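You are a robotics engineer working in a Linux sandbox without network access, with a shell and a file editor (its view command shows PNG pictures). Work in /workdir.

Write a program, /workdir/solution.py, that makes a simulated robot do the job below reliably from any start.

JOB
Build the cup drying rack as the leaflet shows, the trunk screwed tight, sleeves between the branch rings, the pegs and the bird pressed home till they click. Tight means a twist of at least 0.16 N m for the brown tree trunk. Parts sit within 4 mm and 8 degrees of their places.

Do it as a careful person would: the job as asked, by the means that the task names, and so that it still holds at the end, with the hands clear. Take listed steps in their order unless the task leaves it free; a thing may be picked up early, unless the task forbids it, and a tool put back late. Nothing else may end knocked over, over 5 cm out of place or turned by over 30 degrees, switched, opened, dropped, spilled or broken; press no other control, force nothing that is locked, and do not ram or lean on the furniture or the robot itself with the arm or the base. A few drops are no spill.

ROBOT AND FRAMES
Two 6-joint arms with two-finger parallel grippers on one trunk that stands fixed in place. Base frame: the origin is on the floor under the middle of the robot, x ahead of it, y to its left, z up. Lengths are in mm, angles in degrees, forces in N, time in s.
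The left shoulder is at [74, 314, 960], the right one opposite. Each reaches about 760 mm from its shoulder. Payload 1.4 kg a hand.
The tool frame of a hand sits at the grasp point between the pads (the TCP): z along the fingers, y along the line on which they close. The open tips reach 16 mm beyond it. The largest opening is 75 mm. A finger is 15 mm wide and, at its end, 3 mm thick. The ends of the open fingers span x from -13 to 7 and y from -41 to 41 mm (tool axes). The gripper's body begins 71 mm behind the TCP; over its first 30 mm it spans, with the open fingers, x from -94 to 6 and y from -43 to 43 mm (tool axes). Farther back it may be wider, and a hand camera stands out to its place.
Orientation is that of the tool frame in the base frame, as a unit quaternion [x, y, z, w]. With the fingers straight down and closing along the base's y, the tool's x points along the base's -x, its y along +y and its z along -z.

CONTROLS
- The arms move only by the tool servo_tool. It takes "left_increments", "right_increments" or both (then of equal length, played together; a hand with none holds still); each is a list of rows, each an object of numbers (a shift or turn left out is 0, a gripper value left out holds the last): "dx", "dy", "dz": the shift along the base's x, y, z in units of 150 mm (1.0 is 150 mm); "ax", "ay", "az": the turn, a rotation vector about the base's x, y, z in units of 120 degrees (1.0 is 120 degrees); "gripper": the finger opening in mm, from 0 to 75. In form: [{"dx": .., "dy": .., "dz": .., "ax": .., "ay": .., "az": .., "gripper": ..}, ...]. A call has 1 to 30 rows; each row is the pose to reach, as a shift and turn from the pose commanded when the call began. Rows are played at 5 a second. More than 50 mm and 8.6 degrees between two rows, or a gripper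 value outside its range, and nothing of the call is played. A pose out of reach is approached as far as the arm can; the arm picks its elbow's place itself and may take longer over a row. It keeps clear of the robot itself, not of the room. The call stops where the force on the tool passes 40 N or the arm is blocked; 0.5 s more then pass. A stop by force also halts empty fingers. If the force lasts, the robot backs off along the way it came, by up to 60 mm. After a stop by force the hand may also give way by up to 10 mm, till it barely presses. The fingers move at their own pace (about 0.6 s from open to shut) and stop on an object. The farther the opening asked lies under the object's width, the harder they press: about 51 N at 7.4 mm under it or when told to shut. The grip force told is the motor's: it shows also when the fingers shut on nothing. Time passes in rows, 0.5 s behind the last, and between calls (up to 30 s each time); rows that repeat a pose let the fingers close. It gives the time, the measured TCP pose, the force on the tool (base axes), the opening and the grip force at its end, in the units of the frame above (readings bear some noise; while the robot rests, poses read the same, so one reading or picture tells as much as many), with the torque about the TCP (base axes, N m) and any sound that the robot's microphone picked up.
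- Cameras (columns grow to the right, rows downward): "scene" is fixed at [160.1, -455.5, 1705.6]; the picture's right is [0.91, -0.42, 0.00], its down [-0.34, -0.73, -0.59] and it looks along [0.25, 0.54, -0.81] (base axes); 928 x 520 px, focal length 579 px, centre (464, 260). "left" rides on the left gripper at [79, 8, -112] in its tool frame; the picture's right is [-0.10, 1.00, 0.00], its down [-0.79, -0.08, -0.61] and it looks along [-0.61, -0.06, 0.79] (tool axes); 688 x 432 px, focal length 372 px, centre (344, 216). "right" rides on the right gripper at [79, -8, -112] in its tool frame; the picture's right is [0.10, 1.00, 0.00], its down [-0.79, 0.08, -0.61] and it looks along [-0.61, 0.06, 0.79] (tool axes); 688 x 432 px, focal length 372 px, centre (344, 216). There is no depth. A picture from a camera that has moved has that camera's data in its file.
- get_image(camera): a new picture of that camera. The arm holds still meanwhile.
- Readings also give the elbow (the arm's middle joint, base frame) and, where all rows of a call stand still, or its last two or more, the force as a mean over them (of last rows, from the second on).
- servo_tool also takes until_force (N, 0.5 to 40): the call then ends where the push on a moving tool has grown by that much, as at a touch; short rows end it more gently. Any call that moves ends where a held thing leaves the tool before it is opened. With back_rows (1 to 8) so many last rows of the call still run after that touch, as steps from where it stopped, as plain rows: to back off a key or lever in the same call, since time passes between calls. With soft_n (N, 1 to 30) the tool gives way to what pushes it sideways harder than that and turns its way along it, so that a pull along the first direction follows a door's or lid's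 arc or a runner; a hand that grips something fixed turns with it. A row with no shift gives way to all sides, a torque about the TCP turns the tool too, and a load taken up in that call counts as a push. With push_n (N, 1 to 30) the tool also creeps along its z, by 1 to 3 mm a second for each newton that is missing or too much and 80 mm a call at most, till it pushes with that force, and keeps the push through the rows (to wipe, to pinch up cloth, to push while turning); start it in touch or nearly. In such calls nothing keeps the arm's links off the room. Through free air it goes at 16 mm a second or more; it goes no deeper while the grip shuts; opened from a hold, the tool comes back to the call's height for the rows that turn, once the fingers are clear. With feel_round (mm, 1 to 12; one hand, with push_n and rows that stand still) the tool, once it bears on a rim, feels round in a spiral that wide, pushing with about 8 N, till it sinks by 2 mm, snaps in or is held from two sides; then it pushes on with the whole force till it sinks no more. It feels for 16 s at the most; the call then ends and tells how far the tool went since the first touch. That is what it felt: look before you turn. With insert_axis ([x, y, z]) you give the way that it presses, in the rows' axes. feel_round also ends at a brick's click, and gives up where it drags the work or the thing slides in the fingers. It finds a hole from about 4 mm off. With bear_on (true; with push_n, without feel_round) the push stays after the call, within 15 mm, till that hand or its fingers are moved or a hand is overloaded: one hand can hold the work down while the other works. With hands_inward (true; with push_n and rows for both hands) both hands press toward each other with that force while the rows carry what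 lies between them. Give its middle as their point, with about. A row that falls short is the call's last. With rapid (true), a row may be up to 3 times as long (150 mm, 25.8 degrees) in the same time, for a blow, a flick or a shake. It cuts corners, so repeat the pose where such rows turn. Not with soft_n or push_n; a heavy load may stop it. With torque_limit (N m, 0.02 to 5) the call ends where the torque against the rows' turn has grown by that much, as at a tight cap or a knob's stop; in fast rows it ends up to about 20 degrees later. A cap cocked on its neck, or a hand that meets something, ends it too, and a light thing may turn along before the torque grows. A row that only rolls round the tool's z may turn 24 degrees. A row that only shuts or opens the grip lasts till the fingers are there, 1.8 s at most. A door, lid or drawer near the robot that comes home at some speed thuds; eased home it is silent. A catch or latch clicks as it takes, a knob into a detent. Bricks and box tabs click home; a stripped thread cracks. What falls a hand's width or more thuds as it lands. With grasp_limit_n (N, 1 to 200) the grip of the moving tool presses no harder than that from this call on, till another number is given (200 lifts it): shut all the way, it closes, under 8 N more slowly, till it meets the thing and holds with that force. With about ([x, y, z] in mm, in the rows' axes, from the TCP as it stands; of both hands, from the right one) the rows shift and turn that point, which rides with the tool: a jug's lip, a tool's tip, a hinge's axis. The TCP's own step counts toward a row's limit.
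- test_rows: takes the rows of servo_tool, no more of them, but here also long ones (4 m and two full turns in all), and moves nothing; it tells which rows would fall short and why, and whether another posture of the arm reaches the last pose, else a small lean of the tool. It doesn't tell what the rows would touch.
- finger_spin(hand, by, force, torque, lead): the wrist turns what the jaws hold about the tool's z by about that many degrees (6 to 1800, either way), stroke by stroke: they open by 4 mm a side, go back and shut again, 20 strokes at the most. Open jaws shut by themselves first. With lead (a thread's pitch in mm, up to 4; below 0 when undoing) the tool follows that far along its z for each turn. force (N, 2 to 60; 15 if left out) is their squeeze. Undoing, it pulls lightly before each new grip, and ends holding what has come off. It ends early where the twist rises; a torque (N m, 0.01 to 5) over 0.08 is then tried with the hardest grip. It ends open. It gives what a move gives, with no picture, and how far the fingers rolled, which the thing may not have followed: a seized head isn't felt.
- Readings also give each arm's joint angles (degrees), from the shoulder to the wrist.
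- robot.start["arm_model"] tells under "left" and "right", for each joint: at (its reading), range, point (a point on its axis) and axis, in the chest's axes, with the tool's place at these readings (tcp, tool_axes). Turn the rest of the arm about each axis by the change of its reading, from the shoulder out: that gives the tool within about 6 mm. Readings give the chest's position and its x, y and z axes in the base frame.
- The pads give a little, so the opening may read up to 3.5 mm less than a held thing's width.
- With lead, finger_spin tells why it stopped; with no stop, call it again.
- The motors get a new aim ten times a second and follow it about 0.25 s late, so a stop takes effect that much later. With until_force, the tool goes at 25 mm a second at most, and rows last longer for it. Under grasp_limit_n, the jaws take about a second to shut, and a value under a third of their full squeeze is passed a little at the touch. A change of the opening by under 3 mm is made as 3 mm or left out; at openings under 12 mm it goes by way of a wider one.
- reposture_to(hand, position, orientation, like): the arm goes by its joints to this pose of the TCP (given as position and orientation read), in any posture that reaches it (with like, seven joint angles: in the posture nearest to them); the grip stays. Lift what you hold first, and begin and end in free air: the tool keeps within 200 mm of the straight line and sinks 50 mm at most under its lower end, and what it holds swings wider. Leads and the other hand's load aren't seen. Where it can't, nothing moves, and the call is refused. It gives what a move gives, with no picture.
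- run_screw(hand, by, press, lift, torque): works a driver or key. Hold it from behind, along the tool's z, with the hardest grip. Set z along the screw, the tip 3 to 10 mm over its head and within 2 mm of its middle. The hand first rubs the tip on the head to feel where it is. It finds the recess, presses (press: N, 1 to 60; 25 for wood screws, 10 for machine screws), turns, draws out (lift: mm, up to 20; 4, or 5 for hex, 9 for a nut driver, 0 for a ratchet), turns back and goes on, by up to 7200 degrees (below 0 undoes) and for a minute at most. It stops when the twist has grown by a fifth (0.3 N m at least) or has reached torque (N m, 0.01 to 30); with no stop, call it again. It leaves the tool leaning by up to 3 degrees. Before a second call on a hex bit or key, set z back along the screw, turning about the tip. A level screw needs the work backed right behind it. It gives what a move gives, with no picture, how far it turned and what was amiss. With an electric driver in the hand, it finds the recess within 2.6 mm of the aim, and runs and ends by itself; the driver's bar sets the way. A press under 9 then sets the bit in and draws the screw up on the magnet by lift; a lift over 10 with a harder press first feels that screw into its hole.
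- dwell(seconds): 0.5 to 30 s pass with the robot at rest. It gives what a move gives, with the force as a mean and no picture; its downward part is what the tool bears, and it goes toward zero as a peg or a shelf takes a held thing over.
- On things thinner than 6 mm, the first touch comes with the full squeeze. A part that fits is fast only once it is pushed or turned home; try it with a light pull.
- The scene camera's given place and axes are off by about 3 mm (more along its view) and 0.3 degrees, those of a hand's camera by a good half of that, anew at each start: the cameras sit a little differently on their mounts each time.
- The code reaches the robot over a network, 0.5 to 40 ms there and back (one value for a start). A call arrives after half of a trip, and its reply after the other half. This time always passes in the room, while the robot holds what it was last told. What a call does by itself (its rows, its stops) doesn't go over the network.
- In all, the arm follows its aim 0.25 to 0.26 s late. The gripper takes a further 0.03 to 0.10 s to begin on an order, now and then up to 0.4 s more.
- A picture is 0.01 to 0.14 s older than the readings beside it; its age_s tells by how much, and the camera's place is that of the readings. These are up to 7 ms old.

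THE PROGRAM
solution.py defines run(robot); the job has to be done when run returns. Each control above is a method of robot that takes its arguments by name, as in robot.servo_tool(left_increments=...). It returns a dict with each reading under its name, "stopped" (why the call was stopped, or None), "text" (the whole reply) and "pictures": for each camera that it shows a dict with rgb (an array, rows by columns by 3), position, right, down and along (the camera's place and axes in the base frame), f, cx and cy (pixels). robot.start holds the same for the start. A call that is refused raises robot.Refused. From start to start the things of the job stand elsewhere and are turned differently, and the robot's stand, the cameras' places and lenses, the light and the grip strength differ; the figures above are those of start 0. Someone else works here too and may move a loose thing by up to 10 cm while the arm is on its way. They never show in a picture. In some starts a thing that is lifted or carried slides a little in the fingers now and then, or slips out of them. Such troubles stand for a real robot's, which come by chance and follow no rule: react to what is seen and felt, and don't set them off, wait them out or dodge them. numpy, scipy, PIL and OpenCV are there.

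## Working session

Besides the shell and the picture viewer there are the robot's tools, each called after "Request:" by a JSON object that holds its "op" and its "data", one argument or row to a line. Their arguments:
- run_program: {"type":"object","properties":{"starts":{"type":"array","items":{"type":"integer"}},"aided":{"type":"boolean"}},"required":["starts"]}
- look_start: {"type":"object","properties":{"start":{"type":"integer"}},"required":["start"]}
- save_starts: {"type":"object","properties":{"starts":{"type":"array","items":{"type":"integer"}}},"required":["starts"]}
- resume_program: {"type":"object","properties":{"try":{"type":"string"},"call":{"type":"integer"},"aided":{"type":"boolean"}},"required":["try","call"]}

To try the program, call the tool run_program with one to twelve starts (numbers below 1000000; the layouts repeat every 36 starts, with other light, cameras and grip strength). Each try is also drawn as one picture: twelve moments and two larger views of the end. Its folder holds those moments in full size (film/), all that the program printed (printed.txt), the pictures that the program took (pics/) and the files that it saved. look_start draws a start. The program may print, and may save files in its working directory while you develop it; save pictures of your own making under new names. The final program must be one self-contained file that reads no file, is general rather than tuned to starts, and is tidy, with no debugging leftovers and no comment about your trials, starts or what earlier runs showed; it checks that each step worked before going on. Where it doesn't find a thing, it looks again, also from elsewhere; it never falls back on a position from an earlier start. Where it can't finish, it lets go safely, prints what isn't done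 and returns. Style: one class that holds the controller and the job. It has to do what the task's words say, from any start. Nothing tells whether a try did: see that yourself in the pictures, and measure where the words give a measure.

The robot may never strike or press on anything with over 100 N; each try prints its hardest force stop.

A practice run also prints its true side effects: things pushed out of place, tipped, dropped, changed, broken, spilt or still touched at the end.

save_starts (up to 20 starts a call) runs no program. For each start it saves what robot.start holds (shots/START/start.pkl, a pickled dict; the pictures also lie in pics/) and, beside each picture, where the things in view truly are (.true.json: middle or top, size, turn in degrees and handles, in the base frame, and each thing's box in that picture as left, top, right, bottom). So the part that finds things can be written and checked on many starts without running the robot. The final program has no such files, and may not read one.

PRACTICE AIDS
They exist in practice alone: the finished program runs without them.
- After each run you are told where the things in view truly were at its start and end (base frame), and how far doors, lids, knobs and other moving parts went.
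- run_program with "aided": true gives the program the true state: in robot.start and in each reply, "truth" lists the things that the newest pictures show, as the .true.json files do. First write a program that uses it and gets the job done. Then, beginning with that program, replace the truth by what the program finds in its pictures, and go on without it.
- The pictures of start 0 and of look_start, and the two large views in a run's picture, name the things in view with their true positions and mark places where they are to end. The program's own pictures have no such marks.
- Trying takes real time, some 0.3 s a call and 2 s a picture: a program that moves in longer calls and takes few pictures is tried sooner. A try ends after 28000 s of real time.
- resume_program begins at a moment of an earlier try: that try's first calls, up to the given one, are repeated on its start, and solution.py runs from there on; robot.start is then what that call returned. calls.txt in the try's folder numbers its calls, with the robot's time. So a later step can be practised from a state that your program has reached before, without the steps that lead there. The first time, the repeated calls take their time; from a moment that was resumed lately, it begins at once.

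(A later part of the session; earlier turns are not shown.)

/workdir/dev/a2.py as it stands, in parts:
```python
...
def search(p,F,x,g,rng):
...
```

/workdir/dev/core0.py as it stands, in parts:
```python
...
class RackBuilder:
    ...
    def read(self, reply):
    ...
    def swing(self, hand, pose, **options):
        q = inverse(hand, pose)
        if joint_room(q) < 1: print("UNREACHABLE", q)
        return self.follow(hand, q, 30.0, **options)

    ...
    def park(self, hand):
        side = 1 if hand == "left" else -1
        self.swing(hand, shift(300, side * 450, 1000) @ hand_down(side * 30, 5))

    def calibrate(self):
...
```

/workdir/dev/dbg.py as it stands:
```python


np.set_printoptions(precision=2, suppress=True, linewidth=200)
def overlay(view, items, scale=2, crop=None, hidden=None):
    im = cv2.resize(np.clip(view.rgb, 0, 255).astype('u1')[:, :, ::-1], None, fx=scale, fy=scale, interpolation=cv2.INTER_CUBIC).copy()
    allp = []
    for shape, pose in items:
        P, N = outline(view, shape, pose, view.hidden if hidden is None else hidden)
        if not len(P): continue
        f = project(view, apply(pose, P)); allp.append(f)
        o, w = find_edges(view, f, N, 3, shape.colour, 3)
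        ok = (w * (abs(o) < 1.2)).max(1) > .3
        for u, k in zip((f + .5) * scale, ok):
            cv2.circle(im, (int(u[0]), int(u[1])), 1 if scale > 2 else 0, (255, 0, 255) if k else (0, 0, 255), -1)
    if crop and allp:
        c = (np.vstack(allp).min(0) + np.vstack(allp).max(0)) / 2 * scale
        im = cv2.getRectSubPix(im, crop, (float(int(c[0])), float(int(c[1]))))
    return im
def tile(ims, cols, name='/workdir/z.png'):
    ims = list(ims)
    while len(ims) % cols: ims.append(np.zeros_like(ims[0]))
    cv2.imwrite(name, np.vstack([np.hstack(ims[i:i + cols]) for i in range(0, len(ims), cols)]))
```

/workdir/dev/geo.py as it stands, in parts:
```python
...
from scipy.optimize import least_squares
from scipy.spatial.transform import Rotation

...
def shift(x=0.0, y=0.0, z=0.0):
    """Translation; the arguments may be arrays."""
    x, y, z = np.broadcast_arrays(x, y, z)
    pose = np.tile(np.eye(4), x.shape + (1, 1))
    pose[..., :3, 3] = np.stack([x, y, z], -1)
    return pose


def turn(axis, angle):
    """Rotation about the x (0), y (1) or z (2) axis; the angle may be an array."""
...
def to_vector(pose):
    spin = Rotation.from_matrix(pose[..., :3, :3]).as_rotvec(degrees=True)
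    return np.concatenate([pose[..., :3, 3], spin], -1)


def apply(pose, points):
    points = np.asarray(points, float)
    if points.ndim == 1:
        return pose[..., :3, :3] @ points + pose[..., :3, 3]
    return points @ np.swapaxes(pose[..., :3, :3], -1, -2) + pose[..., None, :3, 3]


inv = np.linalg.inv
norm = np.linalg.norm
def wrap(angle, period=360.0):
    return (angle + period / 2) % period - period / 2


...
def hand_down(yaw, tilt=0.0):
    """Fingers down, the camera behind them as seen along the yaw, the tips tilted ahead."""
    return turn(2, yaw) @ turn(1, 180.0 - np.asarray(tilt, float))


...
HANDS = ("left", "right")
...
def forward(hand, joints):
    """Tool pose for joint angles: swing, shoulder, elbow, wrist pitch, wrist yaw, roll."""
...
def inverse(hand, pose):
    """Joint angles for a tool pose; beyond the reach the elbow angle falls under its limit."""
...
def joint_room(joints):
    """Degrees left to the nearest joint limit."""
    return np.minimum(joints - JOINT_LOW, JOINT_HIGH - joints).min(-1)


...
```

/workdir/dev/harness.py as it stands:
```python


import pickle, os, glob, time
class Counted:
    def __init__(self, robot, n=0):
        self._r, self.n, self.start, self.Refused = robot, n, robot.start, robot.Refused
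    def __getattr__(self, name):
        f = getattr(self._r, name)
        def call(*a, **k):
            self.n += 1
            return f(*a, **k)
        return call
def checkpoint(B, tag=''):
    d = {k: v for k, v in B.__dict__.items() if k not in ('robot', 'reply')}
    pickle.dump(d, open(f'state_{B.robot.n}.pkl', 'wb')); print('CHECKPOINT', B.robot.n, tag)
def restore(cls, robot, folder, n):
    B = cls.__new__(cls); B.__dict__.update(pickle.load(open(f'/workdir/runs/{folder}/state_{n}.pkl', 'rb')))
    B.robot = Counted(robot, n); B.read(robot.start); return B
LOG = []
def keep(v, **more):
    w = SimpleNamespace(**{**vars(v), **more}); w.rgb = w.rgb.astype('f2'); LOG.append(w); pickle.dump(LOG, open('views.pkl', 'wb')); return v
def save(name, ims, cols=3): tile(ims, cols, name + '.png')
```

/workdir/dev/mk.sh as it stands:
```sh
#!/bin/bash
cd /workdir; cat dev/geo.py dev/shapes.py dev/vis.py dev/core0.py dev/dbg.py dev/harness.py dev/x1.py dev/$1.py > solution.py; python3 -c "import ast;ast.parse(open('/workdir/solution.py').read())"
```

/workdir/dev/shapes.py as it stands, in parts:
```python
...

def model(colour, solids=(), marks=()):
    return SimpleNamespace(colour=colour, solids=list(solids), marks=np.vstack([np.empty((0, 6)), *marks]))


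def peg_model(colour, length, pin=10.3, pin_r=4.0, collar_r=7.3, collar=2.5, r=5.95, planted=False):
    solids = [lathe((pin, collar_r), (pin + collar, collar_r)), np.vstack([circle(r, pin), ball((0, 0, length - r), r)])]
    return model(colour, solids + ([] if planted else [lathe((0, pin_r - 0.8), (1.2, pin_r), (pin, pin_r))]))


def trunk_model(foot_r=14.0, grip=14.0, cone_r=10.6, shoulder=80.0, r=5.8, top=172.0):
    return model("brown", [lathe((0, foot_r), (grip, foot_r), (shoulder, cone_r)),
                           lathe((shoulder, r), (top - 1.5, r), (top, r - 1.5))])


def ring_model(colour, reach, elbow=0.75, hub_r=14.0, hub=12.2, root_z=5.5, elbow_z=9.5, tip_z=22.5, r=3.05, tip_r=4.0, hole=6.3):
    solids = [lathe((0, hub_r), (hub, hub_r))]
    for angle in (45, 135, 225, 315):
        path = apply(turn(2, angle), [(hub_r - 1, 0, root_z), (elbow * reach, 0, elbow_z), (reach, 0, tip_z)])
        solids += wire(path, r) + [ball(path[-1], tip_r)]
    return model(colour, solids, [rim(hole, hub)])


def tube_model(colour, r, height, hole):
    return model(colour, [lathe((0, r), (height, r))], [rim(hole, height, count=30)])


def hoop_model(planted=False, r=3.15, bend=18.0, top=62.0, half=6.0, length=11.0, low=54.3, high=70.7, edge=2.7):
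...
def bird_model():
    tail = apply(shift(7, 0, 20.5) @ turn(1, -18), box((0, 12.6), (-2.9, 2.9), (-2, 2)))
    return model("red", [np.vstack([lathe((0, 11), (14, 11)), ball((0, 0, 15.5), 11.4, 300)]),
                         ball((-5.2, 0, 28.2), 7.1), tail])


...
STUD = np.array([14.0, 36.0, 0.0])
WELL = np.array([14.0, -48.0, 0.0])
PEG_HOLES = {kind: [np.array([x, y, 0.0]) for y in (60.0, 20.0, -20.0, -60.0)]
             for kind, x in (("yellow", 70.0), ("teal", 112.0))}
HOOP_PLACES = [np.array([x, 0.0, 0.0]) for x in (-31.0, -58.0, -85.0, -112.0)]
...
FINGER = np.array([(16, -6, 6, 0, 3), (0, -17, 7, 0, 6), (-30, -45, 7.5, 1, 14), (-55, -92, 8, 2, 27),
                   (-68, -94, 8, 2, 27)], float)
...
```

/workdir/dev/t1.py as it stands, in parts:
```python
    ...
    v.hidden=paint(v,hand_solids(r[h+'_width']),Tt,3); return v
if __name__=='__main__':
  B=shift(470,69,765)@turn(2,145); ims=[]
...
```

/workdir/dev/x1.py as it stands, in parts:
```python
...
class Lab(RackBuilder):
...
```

Request:
{"op": "resume_program", "data": {
  "try": "021_start4",
  "call": 311
}}

```text
start 4: the program ran to its end; ended at 660 s after 113 calls; force stops 0; side effects: none; picture: runs/022_start4/film.png
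truly, at the start (base frame, mm): green rack base middle [360.0, 2.0, 763.0], turned -2.0 degrees; white plate hoop middle [309.0, 336.0, 784.0], turned -98.0 degrees; white plate hoop middle [304.0, 297.0, 784.0], turned -98.0 degrees; white plate hoop middle [298.0, 257.0, 784.0], turned -98.0 degrees; white plate hoop middle [292.0, 217.0, 784.0], turned -98.0 degrees; blue spoon holder middle [278.0, -214.0, 775.0], turned 80.0 degrees; large green branch ring middle [469.0, -283.0, 762.0], turned 178.0 degrees; brown trunk sleeve middle [306.0, -326.0, 759.0], turned 80.0 degrees; medium orange branch ring middle [368.0, -241.0, 762.0], turned 80.0 degrees; brown trunk sleeve middle [296.0, -380.0, 759.0], turned 80.0 degrees; small pink branch ring middle [370.0, -363.0, 762.0], turned 80.0 degrees; short yellow peg middle [430.0, 333.0, 780.0], turned 82.0 degrees; short yellow peg middle [423.0, 284.0, 780.0], turned 82.0 degrees; short yellow peg middle [416.0, 235.0, 780.0], turned 82.0 degrees; short yellow peg middle [408.0, 185.0, 780.0], turned 82.0 degrees; tall teal peg middle [480.0, 326.0, 803.0], turned 82.0 degrees
truly, at the end (base frame, mm): green rack base middle [361.0, 1.0, 763.0], turned -12.0 degrees; white plate hoop middle [309.0, 336.0, 784.0], turned -98.0 degrees; white plate hoop middle [304.0, 297.0, 784.0], turned -98.0 degrees; white plate hoop middle [298.0, 257.0, 784.0], turned -98.0 degrees; white plate hoop middle [333.0, 7.0, 788.0], turned 168.0 degrees; blue spoon holder middle [278.0, -214.0, 775.0], turned 80.0 degrees; large green branch ring middle [469.0, -283.0, 762.0], turned 178.0 degrees; brown trunk sleeve middle [306.0, -326.0, 759.0], turned 80.0 degrees; medium orange branch ring middle [368.0, -241.0, 762.0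], turned 80.0 degrees; brown trunk sleeve middle [296.0, -380.0, 759.0], turned 80.0 degrees; small pink branch ring middle [370.0, -363.0, 762.0], turned 80.0 degrees; short yellow peg middle [430.0, 333.0, 780.0], turned 82.0 degrees; short yellow peg middle [423.0, 284.0, 780.0], turned 82.0 degrees; short yellow peg middle [416.0, 235.0, 780.0], turned 82.0 degrees; short yellow peg middle [442.0, 45.0, 784.0], turned 52.0 degrees; tall teal peg middle [480.0, 326.0, 803.0], turned 82.0 degrees

      base 0.92 0.81 [369.89   6.07 766.18   0.74   0.37  -6.98] z 0.73
  stroke 3  | M [0.0, -0.03, 0.43] F [5.2, 3.7, 0.9] yaw 62.8 | M [0.08, -0.01, 0.43] F [-3.8, -5.0, -0.5] yaw 32.9 | M [0.16, 0.17, 0.46] F [-4.1, -6.1, -0.5] yaw 2.2
      base 0.92 0.82 [370.1    5.98 766.3    0.76   0.34  -7.04] z 0.77
  stroke 4  | M [0.02, -0.02, 0.42] F [6.0, 3.6, -0.2] yaw 62.7 | M [0.1, -0.01, 0.44] F [-4.2, -5.1, -0.3] yaw 32.9 | M [0.11, 0.09, 0.33] F [-2.0, -4.9, -0.2] yaw 1.9
      base 0.92 0.81 [369.96   5.77 766.36   0.76   0.37  -7.48] z 0.73
  stroke 5  | M [0.01, -0.07, 0.39] F [5.0, 3.5, 0.5] yaw 63.0 | M [0.04, -0.09, 0.39] F [-3.4, -3.6, -0.6] yaw 32.6 | M [0.09, -0.03, 0.33] F [-4.4, -6.6, 0.0] yaw 1.7
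      base 0.92 0.81 [370.07   5.68 766.35   0.71   0.4   -7.44] z 0.58
  stroke 6  | M [0.0, -0.08, 0.43] F [6.0, 2.7, 0.5] yaw 62.9 | M [0.07, 0.02, 0.44] F [-3.4, -5.5, -0.3] yaw 32.6 | M [0.08, 0.13, 0.34] F [-3.2, -7.1, -0.2] yaw 1.8
      base 0.92 0.81 [369.92   5.82 766.28   0.76   0.42  -7.82] z 0.53
  stroke 7  | M [-0.01, -0.07, 0.42] F [5.0, 4.3, 1.6] yaw 63.1 | M [0.08, -0.01, 0.45] F [-3.6, -4.4, -0.6] yaw 32.8 | M [0.07, 0.09, 0.35] F [-3.2, -5.7, -0.1] yaw 1.8
      base 0.91 0.82 [369.86   5.77 766.3    0.79   0.37  -8.33] z 0.43
  stroke 8  | M [-0.01, 0.03, 0.51] F [6.0, 4.2, 0.8] yaw 63.5 | M [0.08, 0.05, 0.47] F [-3.4, -5.7, -0.3] yaw 32.8 | M [0.07, 0.14, 0.34] F [-3.3, -6.3, -0.4] yaw 2.2
      base 0.92 0.82 [368.93   5.33 766.38   0.69   0.39 -10.28] z 0.47
  stroke 9  | M [-0.01, -0.03, 0.48] F [5.5, 3.9, 0.0] yaw 63.3 | M [0.03, 0.04, 0.38] F [-3.2, -6.6, -0.2] yaw 32.3 | M [0.1, 0.12, 0.42] F [-3.0, -6.8, 0.4] yaw 2.1
      base 0.92 0.84 [368.59   4.63 766.26   0.74   0.38 -11.27] z 0.46
  stroke 10  | M [0.02, -0.04, 0.38] F [6.2, 3.1, -0.1] yaw 62.9 | M [0.05, -0.01, 0.46] F [-3.2, -4.6, -0.1] yaw 33.1 | M [0.03, 0.11, 0.43] F [-4.1, -5.9, 0.5] yaw 2.6
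      base 0.92 0.82 [368.24   4.18 766.25   0.75   0.41 -11.61] z 0.49
  stroke 11  | M [-0.05, -0.01, 0.48] F [4.7, 3.7, 7.2] yaw 63.2 | M [0.03, -0.01, 0.49] F [-1.8, -3.4, 7.2] yaw 33.0 | M [0.05, 0.12, 0.4] F [-2.5, -4.9, 6.1] yaw 2.8
      base 0.91 0.85 [368.29   4.15 766.31   0.75   0.38 -11.88] z 0.47
  stroke 12  | M [-0.06, 0.04, 0.43] F [5.6, 2.6, 6.4] yaw 63.1 | M [0.12, -0.06, 0.42] F [-3.0, -3.9, 7.3] yaw 33.0 | M [0.08, 0.07, 0.38] F [-2.1, -5.2, 7.8] yaw 2.5
      base 0.92 0.83 [368.51   3.82 766.42   0.74   0.35 -11.9 ] z 0.54
CHECKPOINT 424 screwed
```

```bash
cd /workdir; cat runs/022_start4/printed.txt | cut -c1-220 | head -16
```

```text
  both at share 0.81 1.00 slid [-2.4   1.2  -0.47  0.03 -1.08  0.01] sd [0.49 0.69 0.72] in base [13.04 36.02  1.59] lean 1.0 F [-2.8, -5.7, -0.6] w 44.7
  stroke 0  | M [-0.05, 0.1, 0.13] F [6.6, 4.4, 0.0] yaw 60.0 | M [0.09, -0.06, 0.09] F [-3.9, -4.8, -1.0] yaw 30.5 | M [0.1, 0.04, 0.09] F [-3.5, -4.9, -0.6] yaw 0.6
      base 0.92 0.81 [371.1    5.65 766.16   0.75   0.31  -5.27] z 1.25
  stroke 1  | M [-0.08, -0.03, 0.26] F [4.6, 4.1, 0.9] yaw 61.6 | M [0.11, 0.06, 0.46] F [-3.6, -4.2, 0.5] yaw 32.7 | M [0.2, 0.16, 0.43] F [-3.2, -6.0, -1.5] yaw 2.3
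      base 0.92 0.81 [370.07   5.97 766.1    0.7    0.32  -6.64] z 0.89
  stroke 2  | M [0.07, -0.13, 0.41] F [5.0, 3.0, 0.7] yaw 62.7 | M [0.09, -0.07, 0.45] F [-4.1, -4.6, 0.3] yaw 32.4 | M [0.12, 0.11, 0.38] F [-0.8, -4.6, -0.1] yaw 1.9
      base 0.92 0.81 [369.89   6.07 766.18   0.74   0.37  -6.98] z 0.73
  stroke 3  | M [0.0, -0.03, 0.43] F [5.2, 3.7, 0.9] yaw 62.8 | M [0.08, -0.01, 0.43] F [-3.8, -5.0, -0.5] yaw 32.9 | M [0.16, 0.17, 0.46] F [-4.1, -6.1, -0.5] yaw 2.2
      base 0.92 0.82 [370.1    5.98 766.3    0.76   0.34  -7.04] z 0.77
  stroke 4  | M [0.02, -0.02, 0.42] F [6.0, 3.6, -0.2] yaw 62.7 | M [0.1, -0.01, 0.44] F [-4.2, -5.1, -0.3] yaw 32.9 | M [0.11, 0.09, 0.33] F [-2.0, -4.9, -0.2] yaw 1.9
      base 0.92 0.81 [369.96   5.77 766.36   0.76   0.37  -7.48] z 0.73
  stroke 5  | M [0.01, -0.07, 0.39] F [5.0, 3.5, 0.5] yaw 63.0 | M [0.04, -0.09, 0.39] F [-3.4, -3.6, -0.6] yaw 32.6 | M [0.09, -0.03, 0.33] F [-4.4, -6.6, 0.0] yaw 1.7
      base 0.92 0.81 [370.07   5.68 766.35   0.71   0.4   -7.44] z 0.58
  stroke 6  | M [0.0, -0.08, 0.43] F [6.0, 2.7, 0.5] yaw 62.9 | M [0.07, 0.02, 0.44] F [-3.4, -5.5, -0.3] yaw 32.6 | M [0.08, 0.13, 0.34] F [-3.2, -7.1, -0.2] yaw 1.8
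      base 0.92 0.81 [369.92   5.82 766.28   0.76   0.42  -7.82] z 0.53
  stroke 7  | M [-0.01, -0.07, 0.42] F [5.0, 4.3, 1.6] yaw 63.1 | M [0.08, -0.01, 0.45] F [-3.6, -4.4, -0.6] yaw 32.8 | M [0.07, 0.09, 0.35] F [-3.2, -5.7, -0.1] yaw 1.8
```

```bash
cd /workdir; cat > dev/e18.py <<'EOF'
import re
def run(robot):
    B=restore(Lab,robot,'008_start4',26); out=[]
    for h,sd in (('left',1),('right',-1)):
      B.park(HANDS[1-HANDS.index(h)]); B.swing(h,shift(400,sd*300,950)@hand_down(0,10)); arm=B.arms[h]; start=forward(h,arm.aim)
      for y,yaw,tilt,z in [(y,yaw,tilt,z) for y,yaw in ((300,0),(100,0),(100,-45),(430,0),(300,60),(300,-60)) for tilt in (0,20,40) for z in (770,815)][::1 if h=='left' else 5]:
        xs=np.arange(400,150,-10); poses=shift(xs,sd*y,z)@hand_down(sd*yaw,tilt)
        rows=[dict(zip(("dx","dy","dz","ax","ay","az"),map(float,(*a,*b)))) for a,b in zip((poses[:,:3,3]-start[:3,3])/150,to_vector(poses@inv(start))[:,3:]/120)]
        t=B.robot.test_rows(**{h+'_increments':rows})['text']
        if not out: print(t[:600])
        m=re.search(r'rows? (\d+)',t); k=int(m.group(1))-1 if m else None
        T=poses[k if m else -1]; why=re.search(r'\(row \d+: ([^;]*)',t)
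        print(h,y,yaw,tilt,z,'x',xs[k] if m else None,'cam',apply(T,[87,9*sd,-123]).round(),'room',joint_room(inverse(h,T)).round(),why.group(1)[:40] if why else t[:60]); out.append((h,T,t))
    pickle.dump(out,open('out.pkl','wb'))
    print('.'*1500)
EOF
dev/mk.sh e18
```

```text
(no output)
```

Request:
{"op": "resume_program", "data": {
  "try": "008_start4",
  "call": 26
}}

```text
start 4: the program ran to its end; ended at 54 s after 48 calls; force stops 0; side effects: none; picture: runs/023_start4/film.png
truly, at the start (base frame, mm): green rack base middle [360.0, 2.0, 763.0], turned -2.0 degrees; white plate hoop middle [309.0, 336.0, 784.0], turned -98.0 degrees; white plate hoop middle [304.0, 297.0, 784.0], turned -98.0 degrees; white plate hoop middle [298.0, 257.0, 784.0], turned -98.0 degrees; white plate hoop middle [292.0, 217.0, 784.0], turned -98.0 degrees; blue spoon holder middle [278.0, -214.0, 775.0], turned 80.0 degrees; large green branch ring middle [469.0, -283.0, 762.0], turned 178.0 degrees; brown trunk sleeve middle [306.0, -326.0, 759.0], turned 80.0 degrees; medium orange branch ring middle [368.0, -241.0, 762.0], turned 80.0 degrees; brown trunk sleeve middle [296.0, -380.0, 759.0], turned 80.0 degrees; small pink branch ring middle [370.0, -363.0, 762.0], turned 80.0 degrees; short yellow peg middle [430.0, 333.0, 780.0], turned 82.0 degrees; short yellow peg middle [423.0, 284.0, 780.0], turned 82.0 degrees; short yellow peg middle [416.0, 235.0, 780.0], turned 82.0 degrees; short yellow peg middle [408.0, 185.0, 780.0], turned 82.0 degrees; tall teal peg middle [480.0, 326.0, 803.0], turned 82.0 degrees
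truly, at the end (base frame, mm): green rack base middle [360.0, 2.0, 763.0], turned -2.0 degrees; white plate hoop middle [309.0, 336.0, 784.0], turned -98.0 degrees; white plate hoop middle [304.0, 297.0, 784.0], turned -98.0 degrees; white plate hoop middle [298.0, 257.0, 784.0], turned -98.0 degrees; white plate hoop middle [292.0, 217.0, 784.0], turned -98.0 degrees; blue spoon holder middle [278.0, -214.0, 775.0], turned 80.0 degrees; large green branch ring middle [469.0, -283.0, 762.0], turned 178.0 degrees; brown trunk sleeve middle [306.0, -326.0, 759.0], turned 80.0 degrees; medium orange branch ring middle [368.0, -241.0, 762.0], turned 80.0 degrees; brown trunk sleeve middle [296.0, -380.0, 759.0], turned 80.0 degrees; small pink branch ring middle [370.0, -363.0, 762.0], turned 80.0 degrees; short yellow peg middle [430.0, 333.0, 780.0], turned 82.0 degrees; short yellow peg middle [423.0, 284.0, 780.0], turned 82.0 degrees; short yellow peg middle [416.0, 235.0, 780.0], turned 82.0 degrees; short yellow peg middle [408.0, 185.0, 780.0], turned 82.0 degrees; tall teal peg middle [480.0, 326.0, 803.0], turned 82.0 degrees
.] room 10.0 the arm would meet the robot's body
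left 300 -60 40 770 x 230 cam [165. 431. 808.] room 10.0 the arm would meet the robot's body
left 300 -60 40 815 x 230 cam [165. 431. 853.] room 15.0 the arm would meet the robot's body
right 300 0 0 770 x 200 cam [ 113. -309.  893.] room 20.0 the arm would meet the robot's body
right 300 0 40 815 x 310 cam [ 164. -309.  853.] room 10.0 the arm would meet the robot's body
right 100 0 40 770 x 310 cam [ 164. -109.  808.] room 30.0 the arm would meet the robot's body
right 100 -45 20 815 x 210 cam [ 129. -194.  901.] room 30.0 the arm would meet the robot's body
right 430 0 20 770 x 290 cam [ 166. -439.  856.] room 30.0 the arm would meet the robot's body
right 300 60 0 815 x 210 cam [ 159. -229.  938.] room 23.0 the arm would meet the robot's body
right 300 -60 0 770 x 210 cam [ 174. -380.  893.] room 18.0 the arm would meet the robot's body
right 300 -60 40 815 x 230 cam [ 165. -431.  853.] room 15.0 the arm would meet the robot's body
..........................................................................................................................................................................................................................................................................................................................................................................................................................................................................................................................................................................................................................................................................................................................................................................................................................................................................................................................................................................................................................................................................................................................................................................................................................................................................................................................................................................................................................................................................................................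..................................................
```

```bash
cd /workdir; cat runs/023_start4/printed.txt | cut -c1-260 | head -52
```

```text
left hand would fall short: row 21, 22, 23, 24, 25 (row 21: the arm would meet the robot's body; short by 5.0 mm and 0.0 degrees; no clear posture reaches the last pose from here; it does with the tool turned by [0.0, 30.0, 0.0] degrees about the base axes)
left 300 0 0 770 x 200 cam [113. 309. 893.] room 20.0 the arm would meet the robot's body
left 300 0 0 815 x 220 cam [133. 309. 938.] room 29.0 the arm would meet the robot's body
left 300 0 20 770 x 290 cam [166. 309. 856.] room 21.0 the arm would meet the robot's body
left 300 0 20 815 x 230 cam [106. 309. 901.] room 14.0 the arm would meet the robot's body
left 300 0 40 770 x 310 cam [164. 309. 808.] room 6.0 the arm would meet the robot's body
left 300 0 40 815 x 310 cam [164. 309. 853.] room 10.0 the arm would meet the robot's body
left 100 0 0 770 x 160 cam [ 73. 109. 893.] room 35.0 the arm would meet the robot's body
left 100 0 0 815 x 160 cam [ 73. 109. 938.] room 38.0 the arm would meet the robot's body
left 100 0 20 770 x 290 cam [166. 109. 856.] room 42.0 the arm would meet the robot's body
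left 100 0 20 815 x 180 cam [ 56. 109. 901.] room 31.0 the arm would meet the robot's body
left 100 0 40 770 x 310 cam [164. 109. 808.] room 30.0 the arm would meet the robot's body
left 100 0 40 815 x 310 cam [164. 109. 853.] room 33.0 the arm would meet the robot's body
left 100 -45 0 770 x 190 cam [135. 168. 893.] room 43.0 the arm would meet the robot's body
left 100 -45 0 815 x 170 cam [115. 168. 938.] room 44.0 the arm would meet the robot's body
left 100 -45 20 770 x 250 cam [169. 194. 856.] room 32.0 the arm would meet the robot's body
left 100 -45 20 815 x 190 cam [109. 194. 901.] room 27.0 the arm would meet the robot's body
left 100 -45 40 770 x 270 cam [173. 209. 808.] room 15.0 the arm would meet the robot's body
left 100 -45 40 815 x 270 cam [173. 209. 853.] room 18.0 the arm would meet the robot's body
left 430 0 0 770 x 160 cam [ 73. 439. 893.] room 22.0 the arm would meet the robot's body
left 430 0 0 815 x 160 cam [ 73. 439. 938.] room 26.0 the arm would meet the robot's body
left 430 0 20 770 x 290 cam [166. 439. 856.] room 30.0 the arm would meet the robot's body
left 430 0 20 815 x 180 cam [ 56. 439. 901.] room 18.0 the arm would meet the robot's body
left 430 0 40 770 x 310 cam [164. 439. 808.] room 17.0 the arm would meet the robot's body
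left 430 0 40 815 x 310 cam [164. 439. 853.] room 20.0 the arm would meet the robot's body
left 300 60 0 770 x 190 cam [139. 229. 893.] room 14.0 the arm would meet the robot's body
left 300 60 0 815 x 180 cam [129. 229. 938.] room 17.0 the arm would meet the robot's body
left 300 60 20 770 x 240 cam [170. 197. 856.] room 15.0 the arm would meet the robot's body
left 300 60 20 815 x 180 cam [110. 197. 901.] room 10.0 the arm would meet the robot's body
left 300 60 40 770 x 250 cam [169. 178. 808.] room 13.0 the arm would meet the robot's body
left 300 60 40 815 x 250 cam [169. 178. 853.] room 18.0 the arm would meet the robot's body
left 300 -60 0 770 x 190 cam [154. 380. 893.] room 14.0 the arm would meet the robot's body
left 300 -60 0 815 x 170 cam [134. 380. 938.] room 15.0 the arm would meet the robot's body
left 300 -60 20 770 x 220 cam [166. 412. 856.] room 11.0 the arm would meet the robot's body
left 300 -60 20 815 x 180 cam [126. 412. 901.] room 10.0 the arm would meet the robot's body
left 300 -60 40 770 x 230 cam [165. 431. 808.] room 10.0 the arm would meet the robot's body
left 300 -60 40 815 x 230 cam [165. 431. 853.] room 15.0 the arm would meet the robot's body
right 300 0 0 770 x 200 cam [ 113. -309.  893.] room 20.0 the arm would meet the robot's body
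right 300 0 40 815 x 310 cam [ 164. -309.  853.] room 10.0 the arm would meet the robot's body
right 100 0 40 770 x 310 cam [ 164. -109.  808.] room 30.0 the arm would meet the robot's body
right 100 -45 20 815 x 210 cam [ 129. -194.  901.] room 30.0 the arm would meet the robot's body
right 430 0 20 770 x 290 cam [ 166. -439.  856.] room 30.0 the arm would meet the robot's body
right 300 60 0 815 x 210 cam [ 159. -229.  938.] room 23.0 the arm would meet the robot's body
right 300 -60 0 770 x 210 cam [ 174. -380.  893.] room 18.0 the arm would meet the robot's body
right 300 -60 40 815 x 230 cam [ 165. -431.  853.] room 15.0 the arm would meet the robot's body
....................................................................................................................................................................................................................................................................
```

```bash
cd /workdir; python3 - <<'EOF'
s=open('dev/shapes.py').read()
s=s.replace('''def model(colour, solids=(), marks=()):
    return SimpleNamespace(colour=colour, solids=list(solids), marks=np.vstack([np.empty((0, 6)), *marks]))
''','''def cloud(solids, cell=4.0):
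    """Points all over the skins of solids."""
    points = [np.empty((0, 3))]
    for solid in solids:
        ends = solid[ConvexHull(solid).simplices]
        points.append(np.linspace(ends[:, 0], ends[:, 1], 24).reshape(-1, 3))
    points = np.vstack(points)
    return points[np.unique(np.round(points / cell), axis=0, return_index=True)[1]]


def model(colour, solids=(), marks=()):
    return SimpleNamespace(colour=colour, solids=list(solids), marks=np.vstack([np.empty((0, 6)), *marks]),
                           points=cloud(solids))
''')
s=s.replace("pin=10.3, pin_r=4.0,","pin=11.0, pin_r=3.6,")
s+='''

CAMERA_AT = {"left": np.array([87.0, 9.0, -123.0]), "right": np.array([87.0, -9.0, -123.0])}


def hand_distance(hand, width, points):
    """Distance of points, given in the tool frame, from the fingers, the gripper, the wrist and the camera."""
    x, y, z = np.moveaxis(points, -1, 0)

    def beyond(value, low, high):
        return np.maximum(np.maximum(low - value, value - high), 0)

    back, front, inner, outer = (np.interp(-z, -FINGER[:, 0], FINGER[:, k]) for k in range(1, 5))
    finger = ((0.7 * np.maximum(back - x, 0) + np.maximum(x - front, 0)) ** 2
              + beyond(np.abs(y) - width / 2, inner, outer) ** 2 + beyond(z, -68, 16) ** 2)
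    body = beyond(x, -94, 8) ** 2 + beyond(y, -43, 43) ** 2 + beyond(z, -101, -66) ** 2
    wrist = beyond(np.hypot(x + 44, y), 0, 36) ** 2 + beyond(z, -275, -101) ** 2
    rod = np.sqrt(beyond(x, -20, 87) ** 2 + y ** 2 + (z + 124) ** 2) - 12
    camera = norm(points - CAMERA_AT[hand], axis=-1) - 21
    return np.minimum(np.sqrt(np.minimum(np.minimum(finger, body), wrist)), np.minimum(rod, camera))
'''
open('dev/shapes.py','w').write(s)
g=open('dev/geo.py').read().replace("from scipy.spatial.transform","from scipy.spatial import ConvexHull\nfrom scipy.spatial.transform")
open('dev/geo.py','w').write(g)
EOF
cat > dev/p1.py <<'EOF'
import sys
exec(open('/workdir/dev/geo.py').read()+open('/workdir/dev/shapes.py').read())
np.set_printoptions(precision=1,suppress=True,linewidth=200)
Yp,Tp,H,TR=peg_model('yellow',61),peg_model('teal',106),hoop_model(),trunk_model()
HO,SL,BI=tube_model('blue',20,52,17),tube_model('brown',11,20,6.3),bird_model()
R=[ring_model('green',48),ring_model('orange',39),ring_model('pink',31)]
yaws=np.arange(0,360,5.); 
def table(hand,goal,h,width,tilts,obst,allowed=None,lift=(0,15)):
    T=goal@shift(z=h)@hand_down(yaws[None,:],np.array(tilts,float)[:,None])
    c=np.full(T.shape[:2],99.)
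    if len(obst):
        pts=np.vstack(obst)
        for z in lift: c=np.minimum(c,hand_distance(hand,width,apply(inv(shift(z=z)@T),pts)).min(-1))
    if allowed is not None: c=np.where(allowed(yaws),c,-9)
    return T,c
jobs=[]; ob=[]
put=lambda S,P:ob.append(apply(P,S.points))
put(TR,shift(*STUD))
for kind,S,h in (('yellow',Yp,47),('teal',Tp,88)):
    for p in PEG_HOLES[kind]:
        g=shift(*p)@shift(z=-12); oth=[apply(shift(*q)@shift(z=-12),S.points) for q in PEG_HOLES[kind] if q is not p]
        jobs.append((kind,'left',*table('left',g,h,20,range(10,45,5),ob+oth),25))
    for p in PEG_HOLES[kind]: put(S,shift(*p)@shift(z=-12))
for p in HOOP_PLACES:
    g=shift(*p)@shift(z=-12); jobs.append(('hoop','left',*table('left',g,64,20,range(-5,25,5),ob,lambda y:y%180==90),25)); put(H,g)
    print('hoop',jobs[-1][3][:,18],jobs[-1][3][:,54])
g=shift(*WELL)@shift(z=-12); jobs.append(('holder','right',*table('right',g,45,48,range(0,45,5),ob),25)); put(HO,g)
for k in range(3):
    g=shift(*STUD)@shift(z=100+20*k); jobs.append(('ring','right',*table('right',g,18,36,range(0,40,5),ob[1:],lambda y:abs(wrap(y,90))<=5),[95,75,55][k]))
g=shift(*STUD)@shift(z=156); jobs.append(('bird','right',*table('right',g,20,32,range(0,45,5),ob[1:],lambda y:abs(wrap(y,180))<=20),35))
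Ts=shift(*STUD)@shift(z=125)@hand_down(yaws,30.)
def score(x,y,b,detail=False):
    B=shift(x,y,765)@turn(2,b); out=[]
    for name,hand,T,c,up in jobs:
        ok=c>3; TT=B@T[ok]
        if not ok.any(): out.append(-99); continue
        room=np.minimum(joint_room(inverse(hand,TT)),joint_room(inverse(hand,shift(z=up)@TT)))
        cam=apply(TT,CAMERA_AT[hand]); pc=np.hypot(np.maximum(cam[:,0]-152,0),np.maximum(cam[:,2]-868,0))-22
        out.append(np.minimum(np.minimum(room,c[ok]*3),pc*2).max())
    out.append(((joint_room(inverse('right',B@Ts))>8).sum()*5-60)/2)
    return np.array(out)
if __name__=='__main__':
  for x,y in ((380,20),(430,20),(470,-20),(470,20),(470,80)):
    print(x,y,' '.join('%d:%.0f'%(b,score(x,y,b).min()) for b in range(-180,180,15)))
  for b in (15,30,45,60,75,90): print(b,score(470,20,b))
EOF
python3 dev/p1.py
```

```text
hoop [0. 0. 0. 0. 0. 0.] [27.5 22.3 13.6  5.3  0.   0. ]
hoop [4.5 4.3 4.2 4.  3.9 3.8] [4.2 4.3 4.5 4.6 4.8 4.9]
hoop [4.5 4.3 4.2 4.  3.9 3.8] [4.2 4.3 4.5 4.6 4.8 4.9]
hoop [4.5 4.3 4.2 4.  3.9 3.8] [4.2 4.3 4.5 4.6 4.8 4.9]
380 20 -180:-4 -165:-20 -150:-36 -135:-53 -120:-54 -105:-36 -90:-19 -75:-1 -60:13 -45:9 -30:15 -15:15 0:15 15:15 30:15 45:15 60:15 75:15 90:15 105:15 120:6 135:-13 150:-9 165:11
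430 20 -180:-9 -165:-16 -150:-32 -135:-49 -120:-58 -105:-41 -90:-23 -75:-6 -60:8 -45:-8 -30:15 -15:15 0:15 15:15 30:15 45:15 60:15 75:15 90:15 105:-8 120:-19 135:-28 150:-29 165:-20
470 -20 -180:-33 -165:-19 -150:-34 -135:-50 -120:-57 -105:-40 -90:-23 -75:-8 -60:-16 -45:-5 -30:5 -15:-8 0:-8 15:9 30:15 45:3 60:-9 75:-14 90:-20 105:-34 120:-46 135:-57 150:-56 165:-46
470 20 -180:-25 -165:-14 -150:-30 -135:-46 -120:-61 -105:-44 -90:-27 -75:-10 -60:-19 -45:-18 -30:-7 -15:8 0:7 15:15 30:15 45:15 60:15 75:15 90:-14 105:-20 120:-32 135:-43 150:-46 165:-37
470 80 -180:-16 -165:-7 -150:-23 -135:-39 -120:-56 -105:-51 -90:-34 -75:-16 -60:-30 -45:-39 -30:-30 -15:-30 0:-30 15:-30 30:-8 45:5 60:15 75:15 90:15 105:-5 120:-13 135:-24 150:-32 165:-26
15 [36.7 28.4 35.8 39.8 47.9 35.5 35.  24.4 19.3 14.8 14.8 14.8 59.1 26.2 26.2 26.2 44.1 27.5]
30 [36.7 28.5 41.1 42.5 52.4 46.6 39.  29.2 16.2 14.8 14.8 14.8 57.  35.2 35.2 35.2 47.8 32.5]
45 [41.2 28.5 44.  47.8 53.3 53.3 46.6 35.8 16.  14.8 14.8 14.8 52.7 40.1 40.1 40.1 51.  40. ]
60 [45.4 28.5 46.  52.8 53.3 53.3 53.3 46.6 16.  14.8 14.8 14.8 47.6 40.5 40.5 40.5 52.3 45. ]
75 [50.4 37.1 46.  54.5 53.3 53.3 53.3 52.2 16.  14.8 14.8 14.8 46.9 36.7 36.7 36.7 52.  47.5]
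90 [ 51.1  45.7  48.6  59.9  53.3  53.3  53.3  54.4   9.   14.8   5.1 -13.6  39.5  33.2  33.2  33.2  47.2  50. ]
```

```bash
cd /workdir; cat > dev/lay.py <<'EOF'
import json,glob,numpy as np
def layout(n):
    th=[]
    for f in glob.glob(f'/workdir/shots/{n}/pics/*.true.json'):
        for t in json.load(open(f))['things']:
            if not any(t['name']==u['name'] and t['centre']==u['centre'] for u in th): th.append(t)
    return th
if __name__=='__main__':
  for n in range(36):
    th=layout(n); g=lambda s:[t for t in th if s in t['name']]
    f=lambda s:' '.join('%d,%d/%d'%(*t['centre'][:2],t['yaw']) for t in g(s)[:1]) or '-'
    hp=g('hoop'); 
    print(n,'base',f('base'),'| hoops',len(hp),np.mean([t['centre'][:2] for t in hp],0).round() if hp else '',hp[0]['yaw'] if hp else '','| holder',f('holder'),'| bird',f('bird'),'| trunk',f('tree'),'| green',f('green branch'))
EOF
python3 dev/lay.py
```

```text
0 base 470,69/145 | hoops 4 [398. 347.] -91.0 | holder 379,-145/91 | bird - | trunk - | green 574,-155/91
1 base 507,-27/-96 | hoops 4 [402. 267.] -94.0 | holder 352,-236/88 | bird - | trunk - | green 546,-259/88
2 base 440,-49/-179 | hoops 4 [406. 200.] -90.0 | holder 342,-283/89 | bird - | trunk - | green 537,-301/89
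3 base 520,72/-149 | hoops 4 [456. 350.] -90.0 | holder 407,-132/89 | bird - | trunk - | green 602,-152/89
4 base 360,2/-2 | hoops 4 [301. 277.] -98.0 | holder 278,-214/80 | bird - | trunk - | green 469,-283/178
5 base 364,64/-160 | hoops 4 [289. 340.] -89.0 | holder 281,-131/88 | bird - | trunk - | green 475,-152/88
6 base 418,62/25 | hoops 4 [348. 338.] -89.0 | holder 305,-149/88 | bird - | trunk - | green 499,-170/88
7 base 409,72/163 | hoops 4 [364. 353.] -89.0 | holder 323,-121/83 | bird - | trunk - | green 515,-158/83
8 base 488,10/-171 | hoops 4 [392. 301.] -92.0 | holder 344,-188/90 | bird - | trunk - | green 539,-201/90
9 base 390,125/-92 | hoops 4 [329. 397.] -91.0 | holder 300,-79/88 | bird - | trunk - | green 494,-102/88
10 base 365,46/169 | hoops 4 [298. 302.] -91.0 | holder 253,-207/92 | bird - | trunk - | green 463,-229/-101
11 base 490,31/-83 | hoops 4 [456. 300.] -90.0 | holder 432,-187/88 | bird - | trunk - | green 626,-207/88
12 base 524,59/28 | hoops 4 [441. 352.] -93.0 | holder 422,-156/93 | bird - | trunk - | green 618,-160/93
13 base 518,23/167 | hoops 4 [462. 293.] -90.0 | holder 395,-190/90 | bird - | trunk - | green 590,-206/90
14 base 459,124/105 | hoops 4 [406. 400.] -90.0 | holder 367,-96/89 | bird - | trunk - | green 562,-115/89
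15 base 417,123/84 | hoops 4 [388. 406.] -90.0 | holder 366,-95/90 | bird - | trunk - | green 561,-110/90
16 base 416,-79/-146 | hoops 4 [350. 197.] -90.0 | holder 319,-300/90 | bird - | trunk - | green 528,-326/171
17 base 532,14/82 | hoops 4 [454. 330.] -99.0 | holder 411,-207/91 | bird - | trunk - | green 615,-197/-8
18 base 459,77/-32 | hoops 4 [405. 378.] -98.0 | holder 357,-136/88 | bird - | trunk - | green 551,-159/88
19 base 520,53/-2 | hoops 2 [460. 414.] -97.0 | holder 425,-135/88 | bird - | trunk - | green 619,-158/88
20 base 424,4/7 | hoops 4 [332. 305.] -92.0 | holder 316,-177/86 | bird - | trunk - | green 509,-205/86
21 base 520,39/11 | hoops 4 [456. 350.] -90.0 | holder 399,-154/94 | bird - | trunk - | green 609,-143/-111
22 base 515,90/167 | hoops 4 [456. 350.] -90.0 | holder 401,-111/92 | bird - | trunk - | green 596,-120/92
23 base 415,-17/-168 | hoops 4 [356. 250.] -90.0 | holder 308,-216/88 | bird - | trunk - | green 502,-237/88
24 base 447,-28/-100 | hoops 4 [351. 249.] -90.0 | holder 325,-242/92 | bird - | trunk - | green 520,-252/92
25 base 443,-37/-175 | hoops 4 [386. 242.] -88.0 | holder 349,-219/92 | bird - | trunk - | green 544,-227/92
26 base 365,25/81 | hoops 4 [290. 299.] -91.0 | holder 259,-181/90 | bird - | trunk - | green 454,-198/90
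27 base 400,26/-98 | hoops 4 [349. 322.] -97.0 | holder 314,-180/88 | bird - | trunk - | green 508,-203/88
28 base 403,115/-75 | hoops 4 [401. 414.] -93.0 | holder 366,-95/90 | bird - | trunk - | green 561,-110/90
29 base 366,93/7 | hoops 4 [306. 350.] -90.0 | holder 260,-114/95 | bird - | trunk - | green 456,-112/95
30 base 437,6/7 | hoops 4 [347. 283.] -87.0 | holder 316,-195/90 | bird - | trunk - | green 521,-227/-119
31 base 437,54/-8 | hoops 4 [341. 357.] -94.0 | holder 329,-119/89 | bird - | trunk - | green 523,-139/89
32 base 475,97/168 | hoops 4 [406. 400.] -90.0 | holder 345,-79/90 | bird - | trunk - | green 540,-93/90
33 base 317,-76/-74 | hoops 4 [306. 200.] -90.0 | holder 271,-303/93 | bird - | trunk - | green 467,-309/93
34 base 355,-25/-88 | hoops 4 [294. 258.] -93.0 | holder 271,-250/93 | bird - | trunk - | green 466,-256/93
35 base 369,56/-89 | hoops 4 [361. 374.] -97.0 | holder 316,-145/90 | bird - | trunk - | green 511,-160/90
```

```bash
cd /workdir; cat > dev/e20.py <<'EOF'
def run(robot):
    B=Lab(Counted(robot)); t=time.time()
    look=B.look; B.look=lambda h:keep(look(h))
    B.calibrate(); print('calibrated',B.robot.n,time.time()-t,to_vector(B.base),[a.offset for a in B.arms.values()])
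    del B.look
    for h,sd in (('left',1),('right',-1)):
        B.park(HANDS[1-HANDS.index(h)])
        x=B.base[0,3]
        for p,yaw in (((260,sd*290+B.base[1,3],975),0),((x-110,sd*280+B.base[1,3],960),0),((x-40,sd*200+B.base[1,3],960),sd*25)):
            B.swing(h,shift(*p)@hand_down(yaw,0)); keep(B.look(h),tag='survey')
    B.park('right'); checkpoint(B); print('.'*1500)
EOF
dev/mk.sh e20
```

```text
(no output)
```

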